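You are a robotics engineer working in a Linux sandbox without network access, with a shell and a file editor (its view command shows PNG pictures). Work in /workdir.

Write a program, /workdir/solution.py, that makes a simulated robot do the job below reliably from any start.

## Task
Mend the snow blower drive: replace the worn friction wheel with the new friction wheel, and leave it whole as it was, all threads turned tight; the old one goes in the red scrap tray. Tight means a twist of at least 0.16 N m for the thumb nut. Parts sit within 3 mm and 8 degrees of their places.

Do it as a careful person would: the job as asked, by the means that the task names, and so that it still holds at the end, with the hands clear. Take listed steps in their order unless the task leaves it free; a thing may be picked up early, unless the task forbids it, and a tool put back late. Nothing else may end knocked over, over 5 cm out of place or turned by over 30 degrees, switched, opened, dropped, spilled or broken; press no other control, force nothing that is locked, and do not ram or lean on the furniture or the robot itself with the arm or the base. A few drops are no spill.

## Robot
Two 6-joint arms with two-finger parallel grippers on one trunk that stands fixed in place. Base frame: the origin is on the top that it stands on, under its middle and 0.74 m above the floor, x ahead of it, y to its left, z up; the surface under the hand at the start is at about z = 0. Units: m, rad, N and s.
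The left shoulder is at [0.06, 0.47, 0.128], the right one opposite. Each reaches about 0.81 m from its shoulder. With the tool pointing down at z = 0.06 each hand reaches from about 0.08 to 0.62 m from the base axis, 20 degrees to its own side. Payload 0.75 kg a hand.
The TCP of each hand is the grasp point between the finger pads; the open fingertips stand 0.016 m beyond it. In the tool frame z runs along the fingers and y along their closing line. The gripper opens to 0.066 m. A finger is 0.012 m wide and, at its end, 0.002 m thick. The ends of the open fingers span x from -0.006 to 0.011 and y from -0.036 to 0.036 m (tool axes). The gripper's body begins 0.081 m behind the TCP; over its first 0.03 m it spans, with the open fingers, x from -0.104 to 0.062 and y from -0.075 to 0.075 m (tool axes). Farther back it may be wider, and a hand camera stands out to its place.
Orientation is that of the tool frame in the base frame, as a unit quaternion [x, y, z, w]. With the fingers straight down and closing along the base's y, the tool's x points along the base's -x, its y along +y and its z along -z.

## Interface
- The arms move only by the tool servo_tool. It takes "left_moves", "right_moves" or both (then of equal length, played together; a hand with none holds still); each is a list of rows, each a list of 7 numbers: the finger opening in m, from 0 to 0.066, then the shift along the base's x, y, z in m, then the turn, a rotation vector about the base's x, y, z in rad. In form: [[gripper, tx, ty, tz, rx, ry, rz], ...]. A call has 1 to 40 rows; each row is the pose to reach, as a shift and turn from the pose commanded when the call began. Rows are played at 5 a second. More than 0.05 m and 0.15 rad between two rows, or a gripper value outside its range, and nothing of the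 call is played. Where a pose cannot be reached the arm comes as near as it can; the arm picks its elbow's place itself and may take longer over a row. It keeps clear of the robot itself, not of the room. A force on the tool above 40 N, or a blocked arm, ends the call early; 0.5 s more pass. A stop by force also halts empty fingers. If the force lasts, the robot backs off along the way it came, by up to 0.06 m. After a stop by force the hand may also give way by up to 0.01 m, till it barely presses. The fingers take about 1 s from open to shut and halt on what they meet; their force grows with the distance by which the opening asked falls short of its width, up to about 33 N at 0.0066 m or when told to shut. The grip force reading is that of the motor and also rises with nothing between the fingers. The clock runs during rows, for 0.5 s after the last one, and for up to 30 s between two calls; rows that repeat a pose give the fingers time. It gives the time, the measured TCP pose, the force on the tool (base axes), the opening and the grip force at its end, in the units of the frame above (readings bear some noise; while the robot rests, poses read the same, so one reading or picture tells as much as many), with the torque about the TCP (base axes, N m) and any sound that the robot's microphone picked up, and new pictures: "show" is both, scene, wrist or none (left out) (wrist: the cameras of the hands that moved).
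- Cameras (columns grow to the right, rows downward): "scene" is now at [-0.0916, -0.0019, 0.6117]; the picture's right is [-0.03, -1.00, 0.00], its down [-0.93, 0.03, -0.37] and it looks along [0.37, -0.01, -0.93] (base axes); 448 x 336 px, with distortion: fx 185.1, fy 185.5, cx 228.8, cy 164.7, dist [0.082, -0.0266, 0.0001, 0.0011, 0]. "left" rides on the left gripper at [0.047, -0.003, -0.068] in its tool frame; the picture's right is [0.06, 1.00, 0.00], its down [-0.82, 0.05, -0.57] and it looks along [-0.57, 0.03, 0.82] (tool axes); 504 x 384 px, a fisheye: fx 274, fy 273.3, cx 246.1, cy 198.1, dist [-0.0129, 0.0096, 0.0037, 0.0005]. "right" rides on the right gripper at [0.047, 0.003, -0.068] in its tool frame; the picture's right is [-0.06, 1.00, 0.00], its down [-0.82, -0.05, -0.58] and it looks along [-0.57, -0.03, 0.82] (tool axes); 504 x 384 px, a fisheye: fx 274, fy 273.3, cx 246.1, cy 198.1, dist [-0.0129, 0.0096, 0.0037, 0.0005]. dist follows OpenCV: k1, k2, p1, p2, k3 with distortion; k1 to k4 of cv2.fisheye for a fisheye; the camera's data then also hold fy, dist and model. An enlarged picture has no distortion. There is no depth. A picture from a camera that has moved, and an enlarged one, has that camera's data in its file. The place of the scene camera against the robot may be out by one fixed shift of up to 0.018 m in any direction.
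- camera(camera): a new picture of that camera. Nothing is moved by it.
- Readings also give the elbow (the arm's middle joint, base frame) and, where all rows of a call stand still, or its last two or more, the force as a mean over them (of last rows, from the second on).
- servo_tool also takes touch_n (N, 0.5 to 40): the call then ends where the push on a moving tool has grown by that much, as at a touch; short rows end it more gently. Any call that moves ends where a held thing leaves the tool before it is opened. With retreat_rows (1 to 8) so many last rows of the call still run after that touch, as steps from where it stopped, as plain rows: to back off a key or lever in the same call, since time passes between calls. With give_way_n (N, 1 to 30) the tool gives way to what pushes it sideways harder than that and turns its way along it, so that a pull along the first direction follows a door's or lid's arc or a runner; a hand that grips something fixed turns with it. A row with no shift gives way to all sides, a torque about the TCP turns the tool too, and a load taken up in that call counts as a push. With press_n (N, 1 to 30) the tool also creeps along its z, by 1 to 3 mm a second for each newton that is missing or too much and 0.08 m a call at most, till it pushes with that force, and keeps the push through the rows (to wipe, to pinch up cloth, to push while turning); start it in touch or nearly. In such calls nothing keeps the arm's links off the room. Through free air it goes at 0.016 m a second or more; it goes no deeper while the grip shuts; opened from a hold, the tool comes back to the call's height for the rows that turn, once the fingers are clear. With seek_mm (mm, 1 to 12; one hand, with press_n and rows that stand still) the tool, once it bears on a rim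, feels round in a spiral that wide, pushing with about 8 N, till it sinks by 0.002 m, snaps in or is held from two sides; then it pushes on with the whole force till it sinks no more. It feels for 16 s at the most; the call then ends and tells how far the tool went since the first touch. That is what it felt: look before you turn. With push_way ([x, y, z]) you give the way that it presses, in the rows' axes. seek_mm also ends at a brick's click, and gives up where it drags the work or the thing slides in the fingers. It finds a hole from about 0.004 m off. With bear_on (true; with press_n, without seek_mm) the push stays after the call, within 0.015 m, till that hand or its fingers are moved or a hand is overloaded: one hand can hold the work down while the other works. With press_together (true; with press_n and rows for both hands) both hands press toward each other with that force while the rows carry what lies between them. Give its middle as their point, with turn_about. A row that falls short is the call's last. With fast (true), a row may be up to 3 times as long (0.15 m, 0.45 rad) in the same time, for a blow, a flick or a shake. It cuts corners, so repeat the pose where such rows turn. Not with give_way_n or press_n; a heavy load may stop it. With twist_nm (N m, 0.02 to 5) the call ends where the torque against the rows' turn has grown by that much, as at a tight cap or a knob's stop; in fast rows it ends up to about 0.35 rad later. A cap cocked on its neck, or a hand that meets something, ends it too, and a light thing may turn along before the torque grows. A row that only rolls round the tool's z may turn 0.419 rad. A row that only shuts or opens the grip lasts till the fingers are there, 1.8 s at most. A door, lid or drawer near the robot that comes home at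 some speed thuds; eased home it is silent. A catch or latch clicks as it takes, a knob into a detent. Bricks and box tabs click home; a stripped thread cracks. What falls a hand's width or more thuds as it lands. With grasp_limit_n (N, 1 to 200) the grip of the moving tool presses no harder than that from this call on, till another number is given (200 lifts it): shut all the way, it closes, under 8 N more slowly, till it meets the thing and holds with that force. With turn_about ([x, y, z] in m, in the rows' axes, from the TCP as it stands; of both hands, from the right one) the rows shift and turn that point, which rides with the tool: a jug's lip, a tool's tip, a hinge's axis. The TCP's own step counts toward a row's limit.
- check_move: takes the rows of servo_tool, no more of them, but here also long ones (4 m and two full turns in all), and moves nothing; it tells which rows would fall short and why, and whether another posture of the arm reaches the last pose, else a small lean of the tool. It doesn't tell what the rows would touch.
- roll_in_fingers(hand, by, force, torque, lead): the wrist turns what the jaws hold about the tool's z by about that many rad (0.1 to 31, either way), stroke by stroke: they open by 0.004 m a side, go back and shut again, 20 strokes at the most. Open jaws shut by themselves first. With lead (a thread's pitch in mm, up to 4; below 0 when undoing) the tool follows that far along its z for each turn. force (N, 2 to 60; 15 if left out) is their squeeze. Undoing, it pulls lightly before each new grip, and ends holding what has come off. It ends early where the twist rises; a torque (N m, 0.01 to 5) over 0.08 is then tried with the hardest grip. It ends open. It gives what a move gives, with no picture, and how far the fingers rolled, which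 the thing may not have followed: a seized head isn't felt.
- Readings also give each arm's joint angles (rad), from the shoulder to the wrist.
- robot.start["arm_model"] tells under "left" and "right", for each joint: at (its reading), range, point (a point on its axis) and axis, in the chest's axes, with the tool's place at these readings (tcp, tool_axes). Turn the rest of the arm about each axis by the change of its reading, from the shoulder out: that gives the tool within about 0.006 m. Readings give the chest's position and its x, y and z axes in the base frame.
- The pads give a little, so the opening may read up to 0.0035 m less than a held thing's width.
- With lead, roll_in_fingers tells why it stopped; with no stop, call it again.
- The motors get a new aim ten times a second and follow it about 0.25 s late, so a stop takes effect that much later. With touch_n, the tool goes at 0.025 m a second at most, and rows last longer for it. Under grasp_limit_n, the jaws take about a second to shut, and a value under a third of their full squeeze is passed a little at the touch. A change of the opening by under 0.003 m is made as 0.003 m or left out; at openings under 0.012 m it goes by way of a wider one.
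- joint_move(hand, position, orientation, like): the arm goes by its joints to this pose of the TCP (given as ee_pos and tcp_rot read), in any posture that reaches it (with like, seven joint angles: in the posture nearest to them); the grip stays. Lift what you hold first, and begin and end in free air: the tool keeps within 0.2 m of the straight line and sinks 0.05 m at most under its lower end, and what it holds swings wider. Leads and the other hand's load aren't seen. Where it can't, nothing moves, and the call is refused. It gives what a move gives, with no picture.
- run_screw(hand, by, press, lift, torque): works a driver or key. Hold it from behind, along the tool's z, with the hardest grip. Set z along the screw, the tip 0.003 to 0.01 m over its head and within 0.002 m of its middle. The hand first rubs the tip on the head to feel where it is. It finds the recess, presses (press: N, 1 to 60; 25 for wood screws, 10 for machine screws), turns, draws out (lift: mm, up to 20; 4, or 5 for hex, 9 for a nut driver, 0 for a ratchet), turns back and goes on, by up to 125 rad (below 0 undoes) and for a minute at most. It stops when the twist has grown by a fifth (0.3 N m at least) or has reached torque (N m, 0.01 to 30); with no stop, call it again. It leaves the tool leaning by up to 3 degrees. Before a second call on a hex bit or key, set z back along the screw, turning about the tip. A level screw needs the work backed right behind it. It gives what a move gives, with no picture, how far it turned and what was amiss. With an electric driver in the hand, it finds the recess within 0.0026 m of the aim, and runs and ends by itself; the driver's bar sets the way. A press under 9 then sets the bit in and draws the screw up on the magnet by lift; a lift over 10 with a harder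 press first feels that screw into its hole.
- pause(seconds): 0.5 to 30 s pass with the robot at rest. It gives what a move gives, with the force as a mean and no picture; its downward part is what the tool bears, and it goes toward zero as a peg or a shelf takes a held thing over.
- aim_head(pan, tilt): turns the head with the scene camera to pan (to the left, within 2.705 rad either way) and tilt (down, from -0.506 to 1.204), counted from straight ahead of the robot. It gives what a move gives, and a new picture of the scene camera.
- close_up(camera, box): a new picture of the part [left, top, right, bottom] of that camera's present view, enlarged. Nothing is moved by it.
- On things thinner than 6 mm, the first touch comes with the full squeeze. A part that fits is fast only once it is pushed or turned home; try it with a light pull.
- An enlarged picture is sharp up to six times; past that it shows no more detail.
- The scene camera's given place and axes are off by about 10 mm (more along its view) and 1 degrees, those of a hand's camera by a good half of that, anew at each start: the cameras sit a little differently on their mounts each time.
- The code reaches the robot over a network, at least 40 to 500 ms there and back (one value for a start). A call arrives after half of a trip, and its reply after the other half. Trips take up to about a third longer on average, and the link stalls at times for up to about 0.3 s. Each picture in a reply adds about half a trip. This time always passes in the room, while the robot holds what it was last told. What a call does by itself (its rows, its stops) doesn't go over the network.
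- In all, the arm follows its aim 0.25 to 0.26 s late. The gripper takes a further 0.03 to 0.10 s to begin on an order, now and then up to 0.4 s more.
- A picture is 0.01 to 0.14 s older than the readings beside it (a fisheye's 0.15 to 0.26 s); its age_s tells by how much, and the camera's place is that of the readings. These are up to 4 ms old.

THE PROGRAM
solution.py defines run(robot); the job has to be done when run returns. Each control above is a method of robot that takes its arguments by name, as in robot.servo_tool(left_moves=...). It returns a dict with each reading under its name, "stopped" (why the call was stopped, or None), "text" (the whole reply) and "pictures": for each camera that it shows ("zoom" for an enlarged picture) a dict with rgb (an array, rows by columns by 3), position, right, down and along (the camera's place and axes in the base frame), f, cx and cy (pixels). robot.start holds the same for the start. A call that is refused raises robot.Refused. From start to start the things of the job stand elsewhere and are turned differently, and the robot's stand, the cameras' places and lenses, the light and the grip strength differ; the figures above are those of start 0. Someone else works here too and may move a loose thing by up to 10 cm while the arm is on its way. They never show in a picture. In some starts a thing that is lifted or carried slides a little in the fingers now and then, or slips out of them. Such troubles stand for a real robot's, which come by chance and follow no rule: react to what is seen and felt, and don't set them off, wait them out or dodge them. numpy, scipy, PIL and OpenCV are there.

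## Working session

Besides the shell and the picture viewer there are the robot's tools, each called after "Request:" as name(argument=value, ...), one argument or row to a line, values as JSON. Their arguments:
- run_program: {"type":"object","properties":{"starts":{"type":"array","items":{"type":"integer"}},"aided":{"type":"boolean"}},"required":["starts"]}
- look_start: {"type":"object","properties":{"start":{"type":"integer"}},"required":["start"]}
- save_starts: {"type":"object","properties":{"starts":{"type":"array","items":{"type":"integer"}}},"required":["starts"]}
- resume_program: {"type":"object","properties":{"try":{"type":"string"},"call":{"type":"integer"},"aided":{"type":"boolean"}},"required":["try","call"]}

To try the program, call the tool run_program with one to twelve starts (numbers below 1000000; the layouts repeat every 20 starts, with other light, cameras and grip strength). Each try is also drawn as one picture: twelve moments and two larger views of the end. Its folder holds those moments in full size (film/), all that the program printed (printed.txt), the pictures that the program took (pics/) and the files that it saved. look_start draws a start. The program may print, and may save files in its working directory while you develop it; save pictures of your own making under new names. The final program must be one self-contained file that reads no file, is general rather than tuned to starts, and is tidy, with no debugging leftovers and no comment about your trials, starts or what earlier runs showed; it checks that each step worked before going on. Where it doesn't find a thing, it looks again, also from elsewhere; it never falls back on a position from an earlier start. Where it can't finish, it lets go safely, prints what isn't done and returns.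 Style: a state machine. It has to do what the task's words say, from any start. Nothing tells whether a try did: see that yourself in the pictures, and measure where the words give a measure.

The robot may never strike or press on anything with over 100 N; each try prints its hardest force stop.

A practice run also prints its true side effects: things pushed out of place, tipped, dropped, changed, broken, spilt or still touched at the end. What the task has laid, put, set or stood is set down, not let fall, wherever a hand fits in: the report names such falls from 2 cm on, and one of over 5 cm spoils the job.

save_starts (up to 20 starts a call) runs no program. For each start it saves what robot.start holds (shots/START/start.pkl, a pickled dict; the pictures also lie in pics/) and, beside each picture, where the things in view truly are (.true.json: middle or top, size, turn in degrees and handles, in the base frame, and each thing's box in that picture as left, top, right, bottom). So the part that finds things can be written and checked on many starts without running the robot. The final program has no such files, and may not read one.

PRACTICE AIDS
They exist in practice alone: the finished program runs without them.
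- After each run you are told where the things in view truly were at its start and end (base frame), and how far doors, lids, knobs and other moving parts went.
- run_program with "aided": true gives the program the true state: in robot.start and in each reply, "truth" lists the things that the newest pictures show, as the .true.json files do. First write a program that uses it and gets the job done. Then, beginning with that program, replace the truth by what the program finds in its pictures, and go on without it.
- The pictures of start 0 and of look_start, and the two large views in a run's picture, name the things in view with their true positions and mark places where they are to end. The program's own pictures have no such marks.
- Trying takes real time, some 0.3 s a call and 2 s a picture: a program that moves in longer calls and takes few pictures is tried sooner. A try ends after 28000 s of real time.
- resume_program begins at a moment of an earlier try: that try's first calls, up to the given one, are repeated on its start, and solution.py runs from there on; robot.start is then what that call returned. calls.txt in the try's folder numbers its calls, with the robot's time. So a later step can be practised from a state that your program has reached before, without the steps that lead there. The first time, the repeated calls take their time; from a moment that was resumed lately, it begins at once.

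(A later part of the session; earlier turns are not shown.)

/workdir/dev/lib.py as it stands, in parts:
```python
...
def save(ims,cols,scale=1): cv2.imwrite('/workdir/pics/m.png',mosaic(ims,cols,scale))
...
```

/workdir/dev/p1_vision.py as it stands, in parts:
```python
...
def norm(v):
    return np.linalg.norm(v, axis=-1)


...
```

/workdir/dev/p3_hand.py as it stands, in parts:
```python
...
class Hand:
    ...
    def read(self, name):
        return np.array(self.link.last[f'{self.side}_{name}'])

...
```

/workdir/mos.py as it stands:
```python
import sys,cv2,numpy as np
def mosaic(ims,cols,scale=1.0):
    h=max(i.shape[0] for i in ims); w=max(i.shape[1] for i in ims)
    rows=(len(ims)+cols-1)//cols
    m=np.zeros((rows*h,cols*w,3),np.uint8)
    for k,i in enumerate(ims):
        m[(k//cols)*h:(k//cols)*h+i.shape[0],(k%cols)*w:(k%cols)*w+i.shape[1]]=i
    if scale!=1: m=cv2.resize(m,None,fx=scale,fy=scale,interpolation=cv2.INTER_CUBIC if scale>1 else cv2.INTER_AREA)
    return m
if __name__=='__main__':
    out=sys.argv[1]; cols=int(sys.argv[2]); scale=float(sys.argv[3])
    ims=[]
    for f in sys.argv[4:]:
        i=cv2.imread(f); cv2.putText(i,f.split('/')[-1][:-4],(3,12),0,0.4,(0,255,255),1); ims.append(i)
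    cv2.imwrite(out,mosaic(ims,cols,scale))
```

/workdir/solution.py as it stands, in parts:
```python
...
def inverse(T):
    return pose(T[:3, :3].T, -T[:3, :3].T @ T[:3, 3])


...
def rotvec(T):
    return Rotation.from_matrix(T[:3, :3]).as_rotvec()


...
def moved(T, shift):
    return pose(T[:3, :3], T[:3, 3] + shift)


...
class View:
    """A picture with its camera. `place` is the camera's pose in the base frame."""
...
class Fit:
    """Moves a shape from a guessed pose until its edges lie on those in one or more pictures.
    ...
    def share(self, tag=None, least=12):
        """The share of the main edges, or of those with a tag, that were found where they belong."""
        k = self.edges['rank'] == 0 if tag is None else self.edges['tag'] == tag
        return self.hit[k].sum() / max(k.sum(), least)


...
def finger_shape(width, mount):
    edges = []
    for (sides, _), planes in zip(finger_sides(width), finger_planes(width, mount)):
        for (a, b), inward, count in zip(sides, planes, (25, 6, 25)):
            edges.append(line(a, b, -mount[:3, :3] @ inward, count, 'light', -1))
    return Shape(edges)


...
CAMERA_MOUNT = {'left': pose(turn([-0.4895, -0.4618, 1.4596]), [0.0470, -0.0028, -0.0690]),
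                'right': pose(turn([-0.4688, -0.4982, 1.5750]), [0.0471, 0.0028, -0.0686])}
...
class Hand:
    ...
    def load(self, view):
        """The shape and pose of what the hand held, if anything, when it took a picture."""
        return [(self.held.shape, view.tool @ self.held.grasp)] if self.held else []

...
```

```bash
cd /workdir; ls runs/057_start115/pics | head -n 30; python3 -c "
from PIL import Image
import glob
fs=sorted(glob.glob('runs/057_start115/pics/*_left.png'))[:6]
print(fs)
ims=[Image.open(f).convert('RGB') for f in fs]
W=Image.new('RGB',(3*504,2*384))
for i,im in enumerate(ims): W.paste(im,((i%3)*504,(i//3)*384))
W.save('pics/m.png')
"; cat runs/057_start115/pics/000_left.json; cat dev/fing.py | head -60
```

```text
000_left.json
000_left.png
000_right.json
000_right.png
000_scene.json
000_scene.png
005_right.json
005_right.png
007_right.json
007_right.png
013_left.json
013_left.png
015_left.json
015_left.png
019_left.json
019_left.png
021_left.json
021_left.png
025_left.json
025_left.png
027_left.json
027_left.png
031_right.json
031_right.png
033_right.json
033_right.png
037_left.json
037_left.png
039_left.json
039_left.png
['runs/057_start115/pics/000_left.png', 'runs/057_start115/pics/013_left.png', 'runs/057_start115/pics/015_left.png', 'runs/057_start115/pics/019_left.png', 'runs/057_start115/pics/021_left.png', 'runs/057_start115/pics/025_left.png']
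{"position": [0.2632, 0.1687, 0.3424], "right": [-0.0568, 0.9983, 0.0149], "down": [0.8238, 0.0385, 0.5655], "along": [0.5639, 0.0443, -0.8247], "f": 274.0, "cx": 246.1, "cy": 198.1, "fy": 273.3, "dist": [-0.0129, 0.0096, 0.0037, 0.0005], "model": "fisheye", "age_s": 0.165}from v import *
from scipy.sparse import lil_matrix
NOM={}
data=[]
import glob
sets={}
for f in sorted(glob.glob('../shots/*/start.pkl')):
    s=int(f.split('/')[-2]); o=pickle.load(open(f,'rb'))
    for side in ('left','right'):
        v=View(o['pictures'][side]); NOM.setdefault(side,[]).append(inv(tcp(o,side))@v.T)
        data.append(((s,side),v,o[side+'_width']))
for side in NOM:
    a=np.array(NOM[side]); NOM[side]=pose(Ro.from_matrix(a[:,:3,:3]).mean().as_matrix(),a[:,:3,3].mean(0)); print(side,NOM[side][:3,3],lg(NOM[side]))
for s in (12,14,2):
    L=load(5,s)
    for i in (5,9,11,13,6,14): data.append(((s,'right'),View(list(L[i][2]['pictures'].values())[0]),L[i if L[i][0]=='servo_tool' else i-1][2]['right_width']))
keys=sorted(set(d[0] for d in data)); ki={k:i for i,k in enumerate(keys)}
G0=np.array([0.008,0.016,-0.002,0.016,-0.012,0.018,0.014,0.001,0.0,0.003,0.0]); g=G0.copy()
def segs(g,w):
    xa,za,xb,zb,xc,xd,yd,t,y0,yc,yb=g
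    out=[]
    for sg in (-1,1):
        m=lambda x,y,z:np.array([x,sg*(w/2+y0+y),z])
        A,B,C,A2,D=m(xa,0,za),m(xb,yb,zb),m(xc,yc,-0.045),m(xa,t,za),m(xd,yd,-0.02)
        out+=[(D,A2,sg,25),(A,B,sg,6),(B,C,sg,25)]
    return out
def pts(g,w):
    P=[];Tn=[];S=[]
    for a,b,sg,n in segs(g,w):
        u=np.linspace(0.2,0.8,n) if n<10 else np.linspace(0.06,0.94,n)
        P.append(a+(b-a)*u[:,None]); Tn.append(np.tile((b-a)/np.linalg.norm(b-a),(n,1))); S+=[sg]*n
    return np.vstack(P),np.vstack(Tn),np.array(S)
def proj(v,X,g,w):
    P,Tn,S=pts(g,w); Xi=inv(X); uv=v.pix(app(Xi,P)); t=v.pix(app(Xi,P+1e-4*Tn))-uv; t/=np.linalg.norm(t,axis=1,keepdims=True)
    return uv,np.c_[t[:,1],-t[:,0]]*-S[:,None]
X=np.zeros((len(keys),6))
def cam(k,x): return NOM[k[1]]@ex(x)
v=View(load(5,14)[5][2]['pictures']['right']); N=NOM['right']
for uv,sg in (((158,156),-1),((163,177),-1),((121,365),-1),((347,145),1),((344,168),1),((408,360),1)):
    d=N[:3,:3]@v.rays([uv])[0]; print((N[:3,3]+d*(sg*0.033-N[1,3])/d[1]))
first=True
for reach in (25,20,14,10,8,5,4,3,2,2):
    M=[]
    for k,v,w in data:
        uv,n=proj(v,cam(k,X[ki[k]]),g,w); sc=v.f[0]/274
        off,st,ok=probe(v,uv,n,'lum',-1,reach*sc,0.06); ok&=(uv>4).all(1)&(uv[:,0]<500)&(uv[:,1]<v.rgb.shape[0]-4)
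        M.append((uv+n*off[:,None],ok))
    def res(z):
        gg=z[:11]; XX=z[11:].reshape(-1,6); r=[]
        for (k,v,w),(m,ok) in zip(data,M):
            uv,n=proj(v,cam(k,XX[ki[k]]),gg,w); e=((uv-m)*n).sum(1)*ok/(0.15*reach)/(v.f[0]/274); r.append(e)
        r.append((XX/[.003,.003,.006,.008,.008,.008]).ravel()); r.append((gg-G0)/[.01,.01,.01,.01,.01,.01,.01,.0005,.0005,.01,.001]); r.append([(gg[1]-gg[3])/.001])
        return np.concatenate(r)
    z=np.r_[g,X.ravel()]; n=len(res(z)); sp=lil_matrix((n,len(z)),dtype=int); sp[:,:11]=1; m=112
    for j,(k,v,w) in enumerate(data): sp[j*m:(j+1)*m,11+6*ki[k]:17+6*ki[k]]=1
    for j in range(X.size): sp[len(data)*m+j,11+j]=1
    from scipy.optimize._numdiff import approx_derivative, group_columns
    gr=group_columns(sp)
    for it in range(6):
        J=approx_derivative(res,z,method='2-point',abs_step=1e-6,sparsity=(sp,gr)).toarray(); r=res(z); W=np.ones(len(r)); W[:len(data)*m]=1/(1+(r[:len(data)*m]/(2 if it else 6))**2); z=z-np.linalg.solve((J.T*W)@J,(J.T*W)@r)
```

View /workdir/pics/m.png

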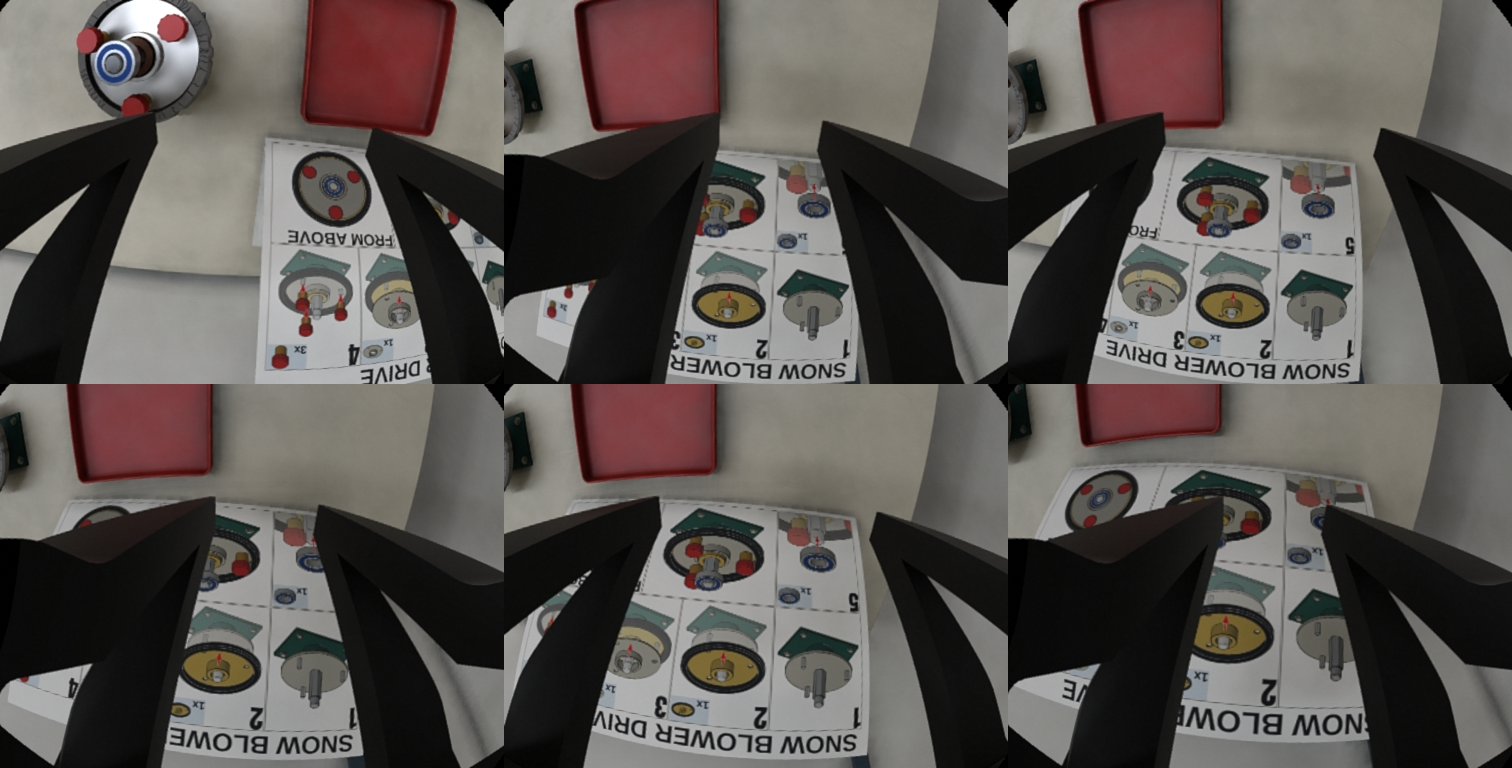

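```bash
cd /workdir/dev; cat > t26.py <<'E'
import sys, json, glob, time, importlib.util
import numpy as np
from PIL import Image
spec=importlib.util.spec_from_file_location('S','/workdir/solution.py'); S=importlib.util.module_from_spec(spec); spec.loader.exec_module(S)
def pic(f):
    d=json.load(open(f[:-4]+'.json')); d['rgb']=np.array(Image.open(f).convert('RGB')); return d
def cal(fs,side,widths=(0.03,0.066),shift=(0,0,0),slack=0.011):
    mount=S.moved(S.CAMERA_MOUNT[side],np.array(shift))
    views=[];shapes=[]
    for f,w in zip(fs,widths):
        v=S.View(pic(f)); v.place=mount; views.append(v); shapes.append(S.finger_shape(w,mount))
    fit=S.Fit(views,shapes,np.eye(4),[0.004,0.004,0.007,0.008,0.008,0.008],mount,slack=slack)
    m=S.inverse(fit.pose)@mount
    return fit.share(), S.inverse(S.CAMERA_MOUNT[side])@m
if __name__=='__main__':
    for d in sorted(glob.glob('../runs/05[67]_start*')):
        out=d[-8:]
        for side in ('right','left'):
            fs=sorted(glob.glob(d+'/pics/*_%s.png'%side))[1:3]
            s,m=cal(fs,side)
            out+='  %s %.2f %s %s'%(side[0],s,(m[:3,3]*1e3).round(1),np.degrees(S.rotvec(m)).round(1))
        print(out)
    fs=sorted(glob.glob('../runs/057_start115/pics/*_left.png'))[1:7]
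    for k in range(3):
        for sl in (0.011,0.016,0.022):
            s,m=cal(fs[2*k:2*k+2],'left',slack=sl); print(k,sl,round(s,2),(m[:3,3]*1e3).round(1),np.degrees(S.rotvec(m)).round(1))
E
python3 t26.py
```

```text
start100  r 1.00 [3.6 0.1 6.2] [-0.  -0.2 -0.1]  l 0.99 [-5.1 -0.9 10.9] [-0.   0.2 -0. ]
start101  r 0.95 [ 4.2 -1.4  9. ] [ 0.4 -0.  -0.7]  l 1.00 [-0.1 -1.3 -9.3] [ 0.   0.2 -0.2]
start102  r 0.94 [-3.5  3.6 12.3] [ 0.1 -0.1 -0. ]  l 1.00 [ 1.6 -3.  -6.4] [ 0.2 -0.   0.3]
start103  r 1.00 [-4.3 -0.1 -5.7] [ 0.3 -0.2 -0.1]  l 1.00 [ -1.7   4.4 -12.9] [0.1 0.3 0. ]
start104  r 0.98 [-0.8 -1.4  6.3] [0.2 0.3 0.1]  l 0.99 [-0.7 -0.4  1.5] [-0.  0.  0.]
start105  r 0.96 [ -2.   -1.1 -13.9] [0.3 0.4 0.1]  l 0.99 [ 1.7 -7.7  5.8] [0.2 0.4 0.2]
start106  r 0.98 [-6.1 -0.5 -5.8] [ 0.3  0.1 -0.4]  l 1.00 [-0.3  1.1  1.2] [-0.4  0.4  0.5]
start107  r 0.99 [-2.3 -2.8  1.5] [ 0.3 -0.4 -0.3]  l 1.00 [-3.1 -1.2  2.8] [-0.   0.4 -0.7]
start108  r 0.99 [ 3.5 -0.8 17.2] [-0.4 -0.   0.4]  l 1.00 [ 2.   0.2 -1.6] [ 0.1 -0.1 -0.1]
start109  r 0.96 [-6.1 -1.   3. ] [-0.3 -0.1 -0.2]  l 0.98 [ 1.1 -0.6 -3. ] [-0.2  0.4  0.3]
start110  r 0.98 [-1.2 -2.6 -1.2] [ 0.2 -0.  -0.1]  l 0.99 [-3.1 -0.5 -4.5] [0.  0.3 0.1]
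start111  r 0.98 [ 1.4 -4.9 -0.8] [-0.1  0.3  0.4]  l 0.99 [-5.1 -0.3 -1.6] [-0.5 -0.1  0.8]
start112  r 0.96 [ 2.4 -1.5  3.2] [-0.1 -0.1  0.2]  l 0.99 [ 2.7  1.3 -6.4] [0.1 0.3 0.1]
start113  r 0.96 [ 1.1 -4.4 -2.6] [-0.  -0.  -0.1]  l 1.00 [ -2.3  -3.  -10.6] [-0.2  0.4  0.3]
start114  r 1.00 [-0.5 -2.2 -6.6] [-0.3  0.7  0.4]  l 0.99 [ 2.9 -3.6  2.7] [ 0.5 -0.1  0.2]
start115  r 0.94 [-0.3  2.1 -5. ] [0.2 0.2 0.1]  l 0.39 [ 1.6 -0.9  4.3] [-0.1  0.2 -0.2]
start116  r 0.97 [-3.7 -2.5  4.6] [-0.  -0.  -0.3]  l 0.99 [-8.4 -2.9  2.7] [ 0.1  0.5 -0.4]
start117  r 0.97 [-1.7 -1.9 -0.4] [-0.3  0.3  0.6]  l 1.00 [-6.6  3.5  6.5] [0.1 0.1 0.1]
start118  r 0.98 [  0.2  -2.3 -11.3] [-0.  -0.4  0.3]  l 0.98 [2.  3.  3.2] [-0.   0.1 -0.5]
start119  r 1.00 [ 3.1 -0.6 -4.8] [0.4 0.2 0.7]  l 1.00 [-2.3 -4.8 -7.2] [ 0.2 -0.2 -0.5]
start135  r 0.94 [-3.  -1.4 -5.6] [ 0.3 -0.1  0.3]  l 0.99 [ 2.4 -1.  12.5] [-0.3 -0.5 -0.2]
start137  r 1.00 [  0.8  -6.6 -15.1] [-0.1  0.1  0.3]  l 1.00 [0.5 0.3 9.6] [0.  0.3 0.1]
start138  r 0.97 [ 1.1 -2.4  2.1] [ 0.3  0.1 -0.6]  l 1.00 [ 3.9  2.3 11.7] [0.2 0.8 0.2]
start139  r 1.00 [-2.   1.1 -5.5] [ 0.2 -0.5 -0.2]  l 0.98 [2.9 6.4 5.6] [0.2 0.7 0.4]
0 0.011 0.39 [ 1.6 -0.9  4.3] [-0.1  0.2 -0.2]
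0 0.016 0.96 [-5.5  5.8 14.8] [-0.4 -0.1 -0.1]
0 0.022 0.96 [-5.5  5.8 14.8] [-0.4 -0.1 -0.1]
1 0.011 0.38 [ 1.4 -1.2  5.2] [-0.1  0.2 -0.2]
1 0.016 1.0 [-5.5  5.8 14.8] [-0.4 -0.  -0. ]
1 0.022 1.0 [-5.5  5.8 14.8] [-0.4 -0.  -0. ]
2 0.011 0.24 [-0.3 -3.1 11.6] [-0.1  0.1 -0.2]
2 0.016 0.96 [-5.4  5.8 14.8] [-0.4 -0.1 -0.1]
2 0.022 0.96 [-5.4  5.8 14.8] [-0.4 -0.1 -0.1]
```

```bash
cd /workdir/dev; grep -n "def calibrate" -A 16 p3_hand.py; cat > t27.py <<'E'
from t26 import *
rng=np.random.default_rng(1)
cases=[]
for d in sorted(glob.glob('../runs/05[67]_start*')):
    for side in ('right','left'):
        fs=sorted(glob.glob(d+'/pics/*_%s.png'%side))[1:3]
        s,m=max((cal(fs,side,slack=sl) for sl in (0.011,0.018)),key=lambda r:r[0])
        cases.append((d[-3:],side,fs,m))
print('sd',np.std([c[3][:3,3] for c in cases],axis=0)*1e3)
SL=(0.011,0.016,0.023,0.032)
res=[]
for name,side,fs,m in cases:
    for k in range(4):
        off=rng.normal(size=3); off=off/np.linalg.norm(off)*rng.uniform(2.5,4.5)*np.array([.0035,.0035,.008])
        shift=S.CAMERA_MOUNT[side][:3,:3]@(m[:3,3]-off)
        r=[cal(fs,side,shift=shift,slack=sl) for sl in SL]
        err=[np.linalg.norm((q[1]-m)[:3,3])*1e3 for q in r]
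        b=int(np.argmax([q[0] for q in r]))
        res.append(([q[0] for q in r],err))
        if err[b]>1 or any(q[0]>0.6 and e>1.5 for q,e in zip(r,err)): print(name,side,(off*1e3).round(),[round(q[0],2) for q in r],np.round(err,1))
sh=np.array([r[0] for r in res]); er=np.array([r[1] for r in res])
print((er<1).mean(0), (er[np.arange(len(er)),sh.argmax(1)]<1).mean(), 'max wrong share',sh[er>1.5].max(),'min right',sh[er<1].min())
E
time python3 t27.py
```

```text
341:    def calibrate(self):
342-        """Finds how the camera sits on the hand from the outline of the fingers; gives whether it did."""
343-        views, shapes = [], []
344-        for opening in (0.03, OPEN):
345-            self.grip(opening, rest=4)
346-            view = self.look()
347-            view.place, view.fingers = self.mount, None
348-            views.append(view)
349-            shapes.append(finger_shape(self.width, self.mount))
350-        fit = Fit(views, shapes, np.eye(4), [0.004, 0.004, 0.007, 0.008, 0.008, 0.008], self.mount, slack=0.011)
351-        if fit.share() > 0.6:
352-            self.mount = inverse(fit.pose) @ self.mount
353-        return fit.share() > 0.6
354-
355-    def correct(self, view, seen, true):
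356-        """Takes in that a thing which truly has one pose was seen at another."""
357-        tool = true @ inverse(seen) @ view.tool
sd [3.13779898 2.80733609 7.67258751]
104 right [-13.  -8. -12.] [np.float64(0.64), np.float64(0.98), np.float64(0.98), np.float64(0.98)] [9.3 0.1 0.1 0.1]
[0.86458333 0.984375   0.99479167 0.99479167] 1.0 max wrong share 0.6372093023255814 min right 0.7678571428571429
real	0m47.247s
user	0m44.032s
sys	0m2.801s
```

```bash
cd /workdir/dev; python3 - <<'E'
s=open('p3_hand.py').read()
old="""        fit = Fit(views, shapes, np.eye(4), [0.004, 0.004, 0.007, 0.008, 0.008, 0.008], self.mount, slack=0.011)
        if fit.share() > 0.6:
            self.mount = inverse(fit.pose) @ self.mount
        return fit.share() > 0.6
"""
new="""        fit = max((Fit(views, shapes, np.eye(4), [0.004, 0.004, 0.007, 0.008, 0.008, 0.008], self.mount, slack)
                   for slack in (0.011, 0.016, 0.023, 0.032)), key=Fit.share)
        if fit.share() > 0.68:
            self.mount = inverse(fit.pose) @ self.mount
        return fit.share() > 0.68
"""
assert old in s
open('p3_hand.py','w').write(s.replace(old,new))
E
cat build.sh; cat n.sh; ./final.sh; cp ../solution.py final_v4.py; ./build.sh None; grep -n "note(" p*.py | wc -l
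```

```text
#!/bin/bash
# build.sh [resume tuple] [extra files]
cd /workdir/dev; R=${1:-None}; shift
(cat p1_vision.py p2_parts.py p3_hand.py p4_bench.py p5_job.py p6_rescue.py p7_job.py dev_tail.py "$@"; echo "RESUME = $R"; echo "VERBOSE = ${VERBOSE:-0}") > ../solution.py; python3 -m py_compile ../solution.py
#!/bin/bash
d=$(ls -d /workdir/runs/* | tail -1); [ -n "$1" ] && d=$(ls -d /workdir/runs/$1); echo $d
grep -E "${2:-DROP|any|found|reach|aside|trouble [a-z]|clasp|confirm}" $d/notes.txt | sed -E 's/F\[.*T\[[^]]*\]//; s/thumb nut/nut/; s/ (foot|post|nut|bearing):/ /g' | cut -c1-${3:-200}
1906 ../solution.py
unused: ['fit_bearing', 'fit_plate', 'fit_wheel', 'give_up', 'inspect', 'lift_plate', 'pull_bearing', 'push_bearing', 'recover', 'retrieve', 'scrap_wheel', 'screw_nuts', 'survey', 'undo_nuts']
ends {'hand'}
30
```

Request:
run_program(
  starts=[115,117,140,141,142,143,144,145,146,147,148,149],
  aided=true,
)

```text
start 115: the program ran to its end; ended at 1850 s after 904 calls; force stops 0; side effects: none; picture: runs/058_start115/film.png
truly, at the start (base frame, m): new friction wheel middle [0.137, -0.295, 0.012], turned -136.0 degrees; clamp plate middle [0.29, 0.05, 0.061], turned -90.0 degrees; thumb nut middle [0.34, 0.05, 0.073], turned -90.0 degrees; thumb nut middle [0.265, 0.093, 0.073], turned -90.0 degrees; thumb nut middle [0.265, 0.007, 0.073], turned -90.0 degrees; ball bearing middle [0.29, 0.05, 0.111], turned -90.0 degrees; worn friction wheel middle [0.29, 0.05, 0.062], turned -90.0 degrees; scrap top [0.28, 0.32, 0.004], turned -90.0 degrees; red scrap tray middle [0.28, 0.32, 0.013], turned -90.0 degrees; leaflet middle [0.511, 0.388, 0.133], turned -93.0 degrees
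truly, at the end (base frame, m): new friction wheel middle [0.29, 0.049, 0.062], turned 30.0 degrees; clamp plate middle [0.29, 0.049, 0.061], turned -90.0 degrees; thumb nut middle [0.34, 0.05, 0.073], turned 25.0 degrees; thumb nut middle [0.265, 0.093, 0.073], turned -131.0 degrees; thumb nut middle [0.265, 0.007, 0.073], turned -101.0 degrees; ball bearing middle [0.29, 0.05, 0.111], turned -90.0 degrees; worn friction wheel middle [0.281, 0.32, 0.016], turned -59.0 degrees; scrap top [0.28, 0.32, 0.004], turned -90.0 degrees; leaflet middle [0.511, 0.388, 0.133], turned -93.0 degrees; red scrap tray middle [0.28, 0.32, 0.013], turned -90.0 degrees
The new friction wheel is on, the drive is whole and tight, and the worn wheel is in the scrap tray.
0:SURVEY 28:PULL_BEARIN 63:UNDO_NUTS 148:UNDO_NUTS 225:UNDO_NUTS 309:UNDO_NUTS 309:LIFT_PLATE 348:SCRAP_WHEEL 388:FIT_WHEEL 445:FIT_PLATE 487:SCREW_NUTS 567:SCREW_NUTS 636:SCREW_NUTS 678:SCREW_NUTS 741:SCREW_NUTS 774:SCREW_NUTS 837:SCREW_NUTS 837:FIT_BEARING 875:PUSH_BEARIN 898:INSPECT wall 687

start 117: the program ran to its end; ended at 1643 s after 923 calls; force stops 0; side effects: none; picture: runs/058_start117/film.png
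truly, at the start (base frame, m): new friction wheel middle [0.209, -0.265, 0.012], turned 104.0 degrees; clamp plate middle [0.19, -0.05, 0.061], turned -90.0 degrees; thumb nut middle [0.24, -0.05, 0.073], turned -90.0 degrees; thumb nut middle [0.165, -0.007, 0.073], turned -90.0 degrees; thumb nut middle [0.165, -0.093, 0.073], turned -90.0 degrees; ball bearing middle [0.19, -0.05, 0.111], turned -90.0 degrees; worn friction wheel middle [0.19, -0.05, 0.062], turned -90.0 degrees; scrap top [0.18, 0.22, 0.004], turned -90.0 degrees; leaflet middle [0.391, 0.236, 0.133], turned -91.0 degrees; red scrap tray middle [0.18, 0.22, 0.013], turned -90.0 degrees
truly, at the end (base frame, m): new friction wheel middle [0.19, -0.05, 0.062], turned 29.0 degrees; clamp plate middle [0.19, -0.051, 0.061], turned -91.0 degrees; thumb nut middle [0.24, -0.05, 0.073], turned -141.0 degrees; thumb nut middle [0.165, -0.007, 0.073], turned -118.0 degrees; thumb nut middle [0.165, -0.093, 0.073], turned -133.0 degrees; ball bearing middle [0.19, -0.05, 0.111], turned -91.0 degrees; worn friction wheel middle [0.176, 0.218, 0.016], turned -121.0 degrees; scrap top [0.18, 0.22, 0.004], turned -90.0 degrees; leaflet middle [0.391, 0.236, 0.133], turned -91.0 degrees; red scrap tray middle [0.18, 0.22, 0.013], turned -90.0 degrees
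While trying to put the worn wheel in the scrap tray: the worn wheel slipped out of the fingers.
    363 servo<move<rise<lift_off<take<scrap
While trying to screw the thumb nuts on tight: the right hand does not get to [ 0.18 -0.09  0.13].
    748 go<feel_in<place_nut
The new friction wheel is on, the drive is whole and tight, and the worn wheel is in the scrap tray.
0:SURVEY 29:PULL_BEARIN 63:UNDO_NUTS 148:UNDO_NUTS 232:UNDO_NUTS 307:UNDO_NUTS 307:LIFT_PLATE 344:SCRAP_WHEEL 363:RECOVER 365:SEARCH 367:RECOVER 368:SCRAP_WHEEL 410:FIT_WHEEL 472:FIT_PLATE 521:SCREW_NUTS 557:SCREW_NUTS 618:SCREW_NUTS 656:SCREW_NUTS 716:SCREW_NUTS 748:RECOVER 757:SEARCH 760:RECOVER 761:SCREW_NUTS 795:SCREW_NUTS 854:SCREW_NUTS 854:FIT_BEARING 888:PUSH_BEARIN 916:INSPECT wall 647

start 140: the program ran to its end; ended at 1543 s after 851 calls; force stops 0; side effects: none; picture: runs/058_start140/film.png
truly, at the start (base frame, m): new friction wheel middle [0.067, -0.276, 0.012], turned 172.0 degrees; clamp plate middle [0.29, -0.1, 0.061], turned -90.0 degrees; thumb nut middle [0.34, -0.1, 0.073], turned -90.0 degrees; thumb nut middle [0.265, -0.057, 0.073], turned -90.0 degrees; thumb nut middle [0.265, -0.143, 0.073], turned -90.0 degrees; ball bearing middle [0.29, -0.1, 0.111], turned -90.0 degrees; worn friction wheel middle [0.29, -0.1, 0.062], turned -90.0 degrees; scrap top [0.28, 0.17, 0.004], turned -90.0 degrees; red scrap tray middle [0.28, 0.17, 0.013], turned -90.0 degrees; leaflet middle [0.534, 0.114, 0.133], turned -82.0 degrees
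truly, at the end (base frame, m): new friction wheel middle [0.29, -0.1, 0.062], turned -90.0 degrees; clamp plate middle [0.29, -0.1, 0.061], turned -90.0 degrees; thumb nut middle [0.34, -0.1, 0.073], turned 176.0 degrees; thumb nut middle [0.265, -0.057, 0.073], turned -170.0 degrees; thumb nut middle [0.265, -0.143, 0.073], turned -177.0 degrees; ball bearing middle [0.29, -0.1, 0.111], turned -91.0 degrees; worn friction wheel middle [0.283, 0.167, 0.016], turned -69.0 degrees; scrap top [0.28, 0.17, 0.004], turned -90.0 degrees; red scrap tray middle [0.28, 0.17, 0.013], turned -90.0 degrees
The new friction wheel is on, the drive is whole and tight, and the worn wheel is in the scrap tray.
0:SURVEY 28:PULL_BEARIN 62:UNDO_NUTS 148:UNDO_NUTS 226:UNDO_NUTS 308:UNDO_NUTS 308:LIFT_PLATE 342:SCRAP_WHEEL 388:FIT_WHEEL 447:FIT_PLATE 485:SCREW_NUTS 523:SCREW_NUTS 591:SCREW_NUTS 623:SCREW_NUTS 683:SCREW_NUTS 724:SCREW_NUTS 783:SCREW_NUTS 783:FIT_BEARING 821:PUSH_BEARIN 841:INSPECT wall 605

start 141: the program ran to its end; ended at 1858 s after 884 calls; force stops 0; side effects: none; picture: runs/058_start141/film.png
truly, at the start (base frame, m): new friction wheel middle [0.189, -0.258, 0.012], turned 61.0 degrees; clamp plate middle [0.29, 0.0, 0.061], turned -90.0 degrees; thumb nut middle [0.34, 0.0, 0.073], turned -90.0 degrees; thumb nut middle [0.265, 0.043, 0.073], turned -90.0 degrees; thumb nut middle [0.265, -0.043, 0.073], turned -90.0 degrees; ball bearing middle [0.29, 0.0, 0.111], turned -90.0 degrees; worn friction wheel middle [0.29, 0.0, 0.062], turned -90.0 degrees; scrap top [0.28, 0.27, 0.004], turned -90.0 degrees; leaflet middle [0.517, 0.139, 0.133], turned -87.0 degrees; red scrap tray middle [0.28, 0.27, 0.013], turned -90.0 degrees
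truly, at the end (base frame, m): new friction wheel middle [0.29, -0.001, 0.062], turned 30.0 degrees; clamp plate middle [0.29, 0.0, 0.061], turned -89.0 degrees; thumb nut middle [0.34, 0.0, 0.073], turned -69.0 degrees; thumb nut middle [0.265, 0.043, 0.073], turned -1.0 degrees; thumb nut middle [0.265, -0.043, 0.073], turned -102.0 degrees; ball bearing middle [0.29, 0.0, 0.111], turned -89.0 degrees; worn friction wheel middle [0.279, 0.269, 0.016], turned -121.0 degrees; scrap top [0.28, 0.27, 0.004], turned -90.0 degrees; red scrap tray middle [0.28, 0.27, 0.013], turned -90.0 degrees
While trying to screw the thumb nuts on tight: the thumb nut has moved.
    608 fetch<place_nut
The new friction wheel is on, the drive is whole and tight, and the worn wheel is in the scrap tray.
0:SURVEY 31:PULL_BEARIN 65:UNDO_NUTS 154:UNDO_NUTS 234:UNDO_NUTS 319:UNDO_NUTS 319:LIFT_PLATE 357:SCRAP_WHEEL 399:FIT_WHEEL 453:FIT_PLATE 492:SCREW_NUTS 527:SCREW_NUTS 599:SCREW_NUTS 608:RECOVER 609:SCREW_NUTS 652:SCREW_NUTS 712:SCREW_NUTS 753:SCREW_NUTS 813:SCREW_NUTS 813:FIT_BEARING 850:PUSH_BEARIN 877:INSPECT wall 673

start 142: the program ran to its end; ended at 1689 s after 870 calls; force stops 0; side effects: none; picture: runs/058_start142/film.png
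truly, at the start (base frame, m): new friction wheel middle [0.423, -0.23, 0.012], turned -14.0 degrees; clamp plate middle [0.29, -0.05, 0.061], turned -90.0 degrees; thumb nut middle [0.34, -0.05, 0.073], turned -90.0 degrees; thumb nut middle [0.265, -0.007, 0.073], turned -90.0 degrees; thumb nut middle [0.265, -0.093, 0.073], turned -90.0 degrees; ball bearing middle [0.29, -0.05, 0.111], turned -90.0 degrees; worn friction wheel middle [0.29, -0.05, 0.062], turned -90.0 degrees; scrap top [0.28, 0.22, 0.004], turned -90.0 degrees; red scrap tray middle [0.28, 0.22, 0.013], turned -90.0 degrees; leaflet middle [0.522, 0.105, 0.133], turned -82.0 degrees
truly, at the end (base frame, m): new friction wheel middle [0.29, -0.05, 0.062], turned 30.0 degrees; clamp plate middle [0.29, -0.05, 0.061], turned -90.0 degrees; thumb nut middle [0.34, -0.05, 0.073], turned -105.0 degrees; thumb nut middle [0.265, -0.007, 0.073], turned -173.0 degrees; thumb nut middle [0.265, -0.093, 0.073], turned -126.0 degrees; ball bearing middle [0.29, -0.05, 0.111], turned -90.0 degrees; worn friction wheel middle [0.28, 0.218, 0.016], turned -80.0 degrees; scrap top [0.28, 0.22, 0.004], turned -90.0 degrees; red scrap tray middle [0.28, 0.22, 0.013], turned -90.0 degrees
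The new friction wheel is on, the drive is whole and tight, and the worn wheel is in the scrap tray.
0:SURVEY 29:PULL_BEARIN 63:UNDO_NUTS 155:UNDO_NUTS 238:UNDO_NUTS 317:UNDO_NUTS 317:LIFT_PLATE 351:SCRAP_WHEEL 394:FIT_WHEEL 458:FIT_PLATE 499:SCREW_NUTS 537:SCREW_NUTS 605:SCREW_NUTS 645:SCREW_NUTS 712:SCREW_NUTS 748:SCREW_NUTS 807:SCREW_NUTS 807:FIT_BEARING 843:PUSH_BEARIN 860:INSPECT wall 637

start 143: the program ran to its end; ended at 1671 s after 840 calls; force stops 0; side effects: none; picture: runs/058_start143/film.png
truly, at the start (base frame, m): new friction wheel middle [0.183, -0.149, 0.012], turned -76.0 degrees; clamp plate middle [0.34, -0.1, 0.061], turned -90.0 degrees; thumb nut middle [0.39, -0.1, 0.073], turned -90.0 degrees; thumb nut middle [0.315, -0.057, 0.073], turned -90.0 degrees; thumb nut middle [0.315, -0.143, 0.073], turned -90.0 degrees; ball bearing middle [0.34, -0.1, 0.111], turned -90.0 degrees; worn friction wheel middle [0.34, -0.1, 0.062], turned -90.0 degrees; scrap top [0.33, 0.17, 0.004], turned -90.0 degrees; red scrap tray middle [0.33, 0.17, 0.013], turned -90.0 degrees; leaflet middle [0.554, 0.122, 0.133], turned -94.0 degrees
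truly, at the end (base frame, m): new friction wheel middle [0.34, -0.1, 0.062], turned -90.0 degrees; clamp plate middle [0.34, -0.1, 0.061], turned -90.0 degrees; thumb nut middle [0.39, -0.1, 0.073], turned -165.0 degrees; thumb nut middle [0.315, -0.057, 0.073], turned -150.0 degrees; thumb nut middle [0.315, -0.143, 0.073], turned -146.0 degrees; ball bearing middle [0.34, -0.1, 0.111], turned -90.0 degrees; worn friction wheel middle [0.324, 0.164, 0.016], turned -84.0 degrees; scrap top [0.33, 0.17, 0.004], turned -90.0 degrees; red scrap tray middle [0.33, 0.17, 0.013], turned -90.0 degrees
The new friction wheel is on, the drive is whole and tight, and the worn wheel is in the scrap tray.
0:SURVEY 29:PULL_BEARIN 60:UNDO_NUTS 154:UNDO_NUTS 235:UNDO_NUTS 314:UNDO_NUTS 314:LIFT_PLATE 349:SCRAP_WHEEL 394:FIT_WHEEL 442:FIT_PLATE 481:SCREW_NUTS 514:SCREW_NUTS 588:SCREW_NUTS 620:SCREW_NUTS 681:SCREW_NUTS 717:SCREW_NUTS 780:SCREW_NUTS 780:FIT_BEARING 815:PUSH_BEARIN 831:INSPECT wall 625

start 144: the program ran to its end; ended at 1525 s after 893 calls; force stops 0; side effects: none; picture: runs/058_start144/film.png
truly, at the start (base frame, m): new friction wheel middle [0.192, -0.284, 0.012], turned -155.0 degrees; clamp plate middle [0.24, 0.0, 0.061], turned -90.0 degrees; thumb nut middle [0.29, 0.0, 0.073], turned -90.0 degrees; thumb nut middle [0.215, 0.043, 0.073], turned -90.0 degrees; thumb nut middle [0.215, -0.043, 0.073], turned -90.0 degrees; ball bearing middle [0.24, 0.0, 0.111], turned -90.0 degrees; worn friction wheel middle [0.24, 0.0, 0.062], turned -90.0 degrees; scrap top [0.23, 0.27, 0.004], turned -90.0 degrees; leaflet middle [0.463, 0.149, 0.133], turned -88.0 degrees; red scrap tray middle [0.23, 0.27, 0.013], turned -90.0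 degrees
truly, at the end (base frame, m): new friction wheel middle [0.241, 0.0, 0.062], turned -90.0 degrees; clamp plate middle [0.24, 0.001, 0.061], turned -90.0 degrees; thumb nut middle [0.29, 0.0, 0.073], turned -132.0 degrees; thumb nut middle [0.215, 0.043, 0.073], turned -139.0 degrees; thumb nut middle [0.215, -0.043, 0.073], turned -110.0 degrees; ball bearing middle [0.24, 0.0, 0.111], turned -88.0 degrees; worn friction wheel middle [0.229, 0.271, 0.016], turned -110.0 degrees; scrap top [0.23, 0.27, 0.004], turned -90.0 degrees; red scrap tray middle [0.23, 0.27, 0.013], turned -90.0 degrees; leaflet middle [0.463, 0.149, 0.133], turned -88.0 degrees
The new friction wheel is on, the drive is whole and tight, and the worn wheel is in the scrap tray.
0:SURVEY 28:PULL_BEARIN 63:UNDO_NUTS 150:UNDO_NUTS 234:UNDO_NUTS 314:UNDO_NUTS 314:LIFT_PLATE 357:SCRAP_WHEEL 402:FIT_WHEEL 458:FIT_PLATE 508:SCREW_NUTS 545:SCREW_NUTS 611:SCREW_NUTS 654:SCREW_NUTS 719:SCREW_NUTS 761:SCREW_NUTS 827:SCREW_NUTS 827:FIT_BEARING 866:PUSH_BEARIN 887:INSPECT wall 598

start 145: the program ran to its end; ended at 1762 s after 873 calls; force stops 0; side effects: none; picture: runs/058_start145/film.png
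truly, at the start (base frame, m): new friction wheel middle [0.147, -0.174, 0.012], turned -158.0 degrees; clamp plate middle [0.29, 0.05, 0.061], turned -90.0 degrees; thumb nut middle [0.34, 0.05, 0.073], turned -90.0 degrees; thumb nut middle [0.265, 0.093, 0.073], turned -90.0 degrees; thumb nut middle [0.265, 0.007, 0.073], turned -90.0 degrees; ball bearing middle [0.29, 0.05, 0.111], turned -90.0 degrees; worn friction wheel middle [0.29, 0.05, 0.062], turned -90.0 degrees; scrap top [0.28, 0.32, 0.004], turned -90.0 degrees; red scrap tray middle [0.28, 0.32, 0.013], turned -90.0 degrees; leaflet middle [0.552, 0.269, 0.133], turned -89.0 degrees
truly, at the end (base frame, m): new friction wheel middle [0.29, 0.049, 0.062], turned 149.0 degrees; clamp plate middle [0.29, 0.05, 0.061], turned -91.0 degrees; thumb nut middle [0.34, 0.05, 0.073], turned -35.0 degrees; thumb nut middle [0.265, 0.093, 0.073], turned -129.0 degrees; thumb nut middle [0.265, 0.007, 0.073], turned -99.0 degrees; ball bearing middle [0.29, 0.05, 0.111], turned -78.0 degrees; worn friction wheel middle [0.281, 0.322, 0.016], turned -109.0 degrees; scrap top [0.28, 0.32, 0.004], turned -90.0 degrees; red scrap tray middle [0.28, 0.32, 0.013], turned -90.0 degrees; leaflet middle [0.552, 0.269, 0.133], turned -89.0 degrees
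While trying to put the new wheel on: the new wheel has moved.
    412 fetch<take<mount_disc
The new friction wheel is on, the drive is whole and tight, and the worn wheel is in the scrap tray.
0:SURVEY 27:PULL_BEARIN 63:UNDO_NUTS 156:UNDO_NUTS 235:UNDO_NUTS 319:UNDO_NUTS 319:LIFT_PLATE 360:SCRAP_WHEEL 399:FIT_WHEEL 412:RECOVER 413:FIT_WHEEL 460:FIT_PLATE 505:SCREW_NUTS 545:SCREW_NUTS 615:SCREW_NUTS 654:SCREW_NUTS 712:SCREW_NUTS 749:SCREW_NUTS 813:SCREW_NUTS 813:FIT_BEARING 850:PUSH_BEARIN 867:INSPECT wall 667

start 146: the program ran to its end; ended at 2094 s after 988 calls; force stops 0; side effects: none; picture: runs/058_start146/film.png
truly, at the start (base frame, m): new friction wheel middle [0.193, -0.207, 0.012], turned -52.0 degrees; clamp plate middle [0.24, 0.0, 0.061], turned -90.0 degrees; thumb nut middle [0.29, 0.0, 0.073], turned -90.0 degrees; thumb nut middle [0.215, 0.043, 0.073], turned -90.0 degrees; thumb nut middle [0.215, -0.043, 0.073], turned -90.0 degrees; ball bearing middle [0.24, 0.0, 0.111], turned -90.0 degrees; worn friction wheel middle [0.24, 0.0, 0.062], turned -90.0 degrees; scrap top [0.23, 0.27, 0.004], turned -90.0 degrees; leaflet middle [0.483, 0.251, 0.133], turned -86.0 degrees; red scrap tray middle [0.23, 0.27, 0.013], turned -90.0 degrees
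truly, at the end (base frame, m): new friction wheel middle [0.239, 0.0, 0.062], turned -90.0 degrees; clamp plate middle [0.24, 0.0, 0.061], turned -89.0 degrees; thumb nut middle [0.29, 0.0, 0.073], turned 153.0 degrees; thumb nut middle [0.215, 0.043, 0.073], turned -60.0 degrees; thumb nut middle [0.215, -0.043, 0.073], turned -99.0 degrees; ball bearing middle [0.24, 0.0, 0.111], turned -90.0 degrees; worn friction wheel middle [0.228, 0.271, 0.016], turned -95.0 degrees; scrap top [0.23, 0.27, 0.004], turned -90.0 degrees; red scrap tray middle [0.23, 0.27, 0.013], turned -90.0 degrees; leaflet middle [0.483, 0.251, 0.133], turned -86.0 degrees
While trying to screw the thumb nuts on tight: the thumb nut slipped out of the fingers.
    520 servo<move<rise<travel<bring_over<place_nut
While trying to pick up a fallen part: the thumb nut slipped out of the fingers.
    580 servo<move<go<travel<put_aside
The new friction wheel is on, the drive is whole and tight, and the worn wheel is in the scrap tray.
0:SURVEY 28:PULL_BEARIN 60:UNDO_NUTS 149:UNDO_NUTS 249:UNDO_NUTS 328:UNDO_NUTS 328:LIFT_PLATE 365:SCRAP_WHEEL 407:FIT_WHEEL 459:FIT_PLATE 500:SCREW_NUTS 520:RECOVER 523:SEARCH 525:RECOVER 526:RETRIEVE 555:RECOVER 557:SEARCH 560:RECOVER 561:RETRIEVE 580:RECOVER 581:SEARCH 583:RECOVER 584:RETRIEVE 608:RECOVER 610:SEARCH 613:RECOVER 614:SCREW_NUTS 652:SCREW_NUTS 713:SCREW_NUTS 756:SCREW_NUTS 821:SCREW_NUTS 862:SCREW_NUTS 924:SCREW_NUTS 924:FIT_BEARING 957:PUSH_BEARIN 982:INSPECT wall 734

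start 147: the program ran to its end; ended at 1561 s after 873 calls; force stops 0; side effects: none; picture: runs/058_start147/film.png
truly, at the start (base frame, m): new friction wheel middle [0.236, -0.288, 0.012], turned 33.0 degrees; clamp plate middle [0.29, 0.0, 0.061], turned -90.0 degrees; thumb nut middle [0.34, 0.0, 0.073], turned -90.0 degrees; thumb nut middle [0.265, 0.043, 0.073], turned -90.0 degrees; thumb nut middle [0.265, -0.043, 0.073], turned -90.0 degrees; ball bearing middle [0.29, 0.0, 0.111], turned -90.0 degrees; worn friction wheel middle [0.29, 0.0, 0.062], turned -90.0 degrees; scrap top [0.28, 0.27, 0.004], turned -90.0 degrees; leaflet middle [0.506, 0.214, 0.133], turned -86.0 degrees; red scrap tray middle [0.28, 0.27, 0.013], turned -90.0 degrees
truly, at the end (base frame, m): new friction wheel middle [0.29, -0.001, 0.062], turned 30.0 degrees; clamp plate middle [0.29, -0.001, 0.061], turned -90.0 degrees; thumb nut middle [0.34, 0.0, 0.073], turned -64.0 degrees; thumb nut middle [0.265, 0.043, 0.073], turned -128.0 degrees; thumb nut middle [0.265, -0.043, 0.073], turned -100.0 degrees; ball bearing middle [0.29, 0.0, 0.111], turned -93.0 degrees; worn friction wheel middle [0.276, 0.266, 0.016], turned -132.0 degrees; scrap top [0.28, 0.27, 0.004], turned -90.0 degrees; red scrap tray middle [0.28, 0.27, 0.013], turned -90.0 degrees; leaflet middle [0.506, 0.214, 0.133], turned -86.0 degrees
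The new friction wheel is on, the drive is whole and tight, and the worn wheel is in the scrap tray.
0:SURVEY 29:PULL_BEARIN 58:UNDO_NUTS 154:UNDO_NUTS 233:UNDO_NUTS 311:UNDO_NUTS 311:LIFT_PLATE 349:SCRAP_WHEEL 391:FIT_WHEEL 445:FIT_PLATE 481:SCREW_NUTS 542:SCREW_NUTS 611:SCREW_NUTS 650:SCREW_NUTS 713:SCREW_NUTS 751:SCREW_NUTS 812:SCREW_NUTS 812:FIT_BEARING 845:PUSH_BEARIN 867:INSPECT wall 610

start 148: the program ran to its end; ended at 1483 s after 849 calls; force stops 0; side effects: none; picture: runs/058_start148/film.png
truly, at the start (base frame, m): new friction wheel middle [0.335, -0.183, 0.012], turned -32.0 degrees; clamp plate middle [0.19, -0.05, 0.061], turned -90.0 degrees; thumb nut middle [0.24, -0.05, 0.073], turned -90.0 degrees; thumb nut middle [0.165, -0.007, 0.073], turned -90.0 degrees; thumb nut middle [0.165, -0.093, 0.073], turned -90.0 degrees; ball bearing middle [0.19, -0.05, 0.111], turned -90.0 degrees; worn friction wheel middle [0.19, -0.05, 0.062], turned -90.0 degrees; scrap top [0.18, 0.22, 0.004], turned -90.0 degrees; leaflet middle [0.425, 0.247, 0.133], turned -81.0 degrees; red scrap tray middle [0.18, 0.22, 0.013], turned -90.0 degrees
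truly, at the end (base frame, m): new friction wheel middle [0.19, -0.05, 0.062], turned 30.0 degrees; clamp plate middle [0.189, -0.05, 0.061], turned -90.0 degrees; thumb nut middle [0.24, -0.05, 0.073], turned 128.0 degrees; thumb nut middle [0.165, -0.007, 0.073], turned -70.0 degrees; thumb nut middle [0.165, -0.093, 0.073], turned -115.0 degrees; ball bearing middle [0.19, -0.05, 0.111], turned -90.0 degrees; worn friction wheel middle [0.18, 0.221, 0.016], turned -179.0 degrees; scrap top [0.18, 0.22, 0.004], turned -90.0 degrees; leaflet middle [0.425, 0.247, 0.133], turned -81.0 degrees; red scrap tray middle [0.18, 0.22, 0.013], turned -90.0 degrees
The new friction wheel is on, the drive is whole and tight, and the worn wheel is in the scrap tray.
0:SURVEY 27:PULL_BEARIN 60:UNDO_NUTS 145:UNDO_NUTS 234:UNDO_NUTS 310:UNDO_NUTS 310:LIFT_PLATE 345:SCRAP_WHEEL 389:FIT_WHEEL 449:FIT_PLATE 492:SCREW_NUTS 523:SCREW_NUTS 589:SCREW_NUTS 621:SCREW_NUTS 692:SCREW_NUTS 725:SCREW_NUTS 785:SCREW_NUTS 785:FIT_BEARING 821:PUSH_BEARIN 839:INSPECT wall 582

start 149: the program ran to its end; ended at 1500 s after 857 calls; force stops 0; side effects: none; picture: runs/058_start149/film.png
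truly, at the start (base frame, m): new friction wheel middle [0.207, -0.291, 0.012], turned -125.0 degrees; clamp plate middle [0.29, 0.05, 0.061], turned -90.0 degrees; thumb nut middle [0.34, 0.05, 0.073], turned -90.0 degrees; thumb nut middle [0.265, 0.093, 0.073], turned -90.0 degrees; thumb nut middle [0.265, 0.007, 0.073], turned -90.0 degrees; ball bearing middle [0.29, 0.05, 0.111], turned -90.0 degrees; worn friction wheel middle [0.29, 0.05, 0.062], turned -90.0 degrees; scrap top [0.28, 0.32, 0.004], turned -90.0 degrees; red scrap tray middle [0.28, 0.32, 0.013], turned -90.0 degrees; leaflet middle [0.54, 0.29, 0.133], turned -89.0 degrees
truly, at the end (base frame, m): new friction wheel middle [0.29, 0.049, 0.062], turned 30.0 degrees; clamp plate middle [0.29, 0.05, 0.061], turned -90.0 degrees; thumb nut middle [0.34, 0.05, 0.073], turned 16.0 degrees; thumb nut middle [0.265, 0.093, 0.073], turned -117.0 degrees; thumb nut middle [0.265, 0.007, 0.073], turned -107.0 degrees; ball bearing middle [0.29, 0.05, 0.111], turned -109.0 degrees; worn friction wheel middle [0.276, 0.318, 0.016], turned -111.0 degrees; scrap top [0.28, 0.32, 0.004], turned -90.0 degrees; red scrap tray middle [0.28, 0.32, 0.013], turned -90.0 degrees; leaflet middle [0.54, 0.29, 0.133], turned -89.0 degrees
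The new friction wheel is on, the drive is whole and tight, and the worn wheel is in the scrap tray.
0:SURVEY 28:PULL_BEARIN 64:UNDO_NUTS 152:UNDO_NUTS 230:UNDO_NUTS 312:UNDO_NUTS 312:LIFT_PLATE 356:SCRAP_WHEEL 398:FIT_WHEEL 454:FIT_PLATE 492:SCREW_NUTS 537:SCREW_NUTS 607:SCREW_NUTS 642:SCREW_NUTS 701:SCREW_NUTS 732:SCREW_NUTS 795:SCREW_NUTS 795:FIT_BEARING 831:PUSH_BEARIN 851:INSPECT wall 598
```

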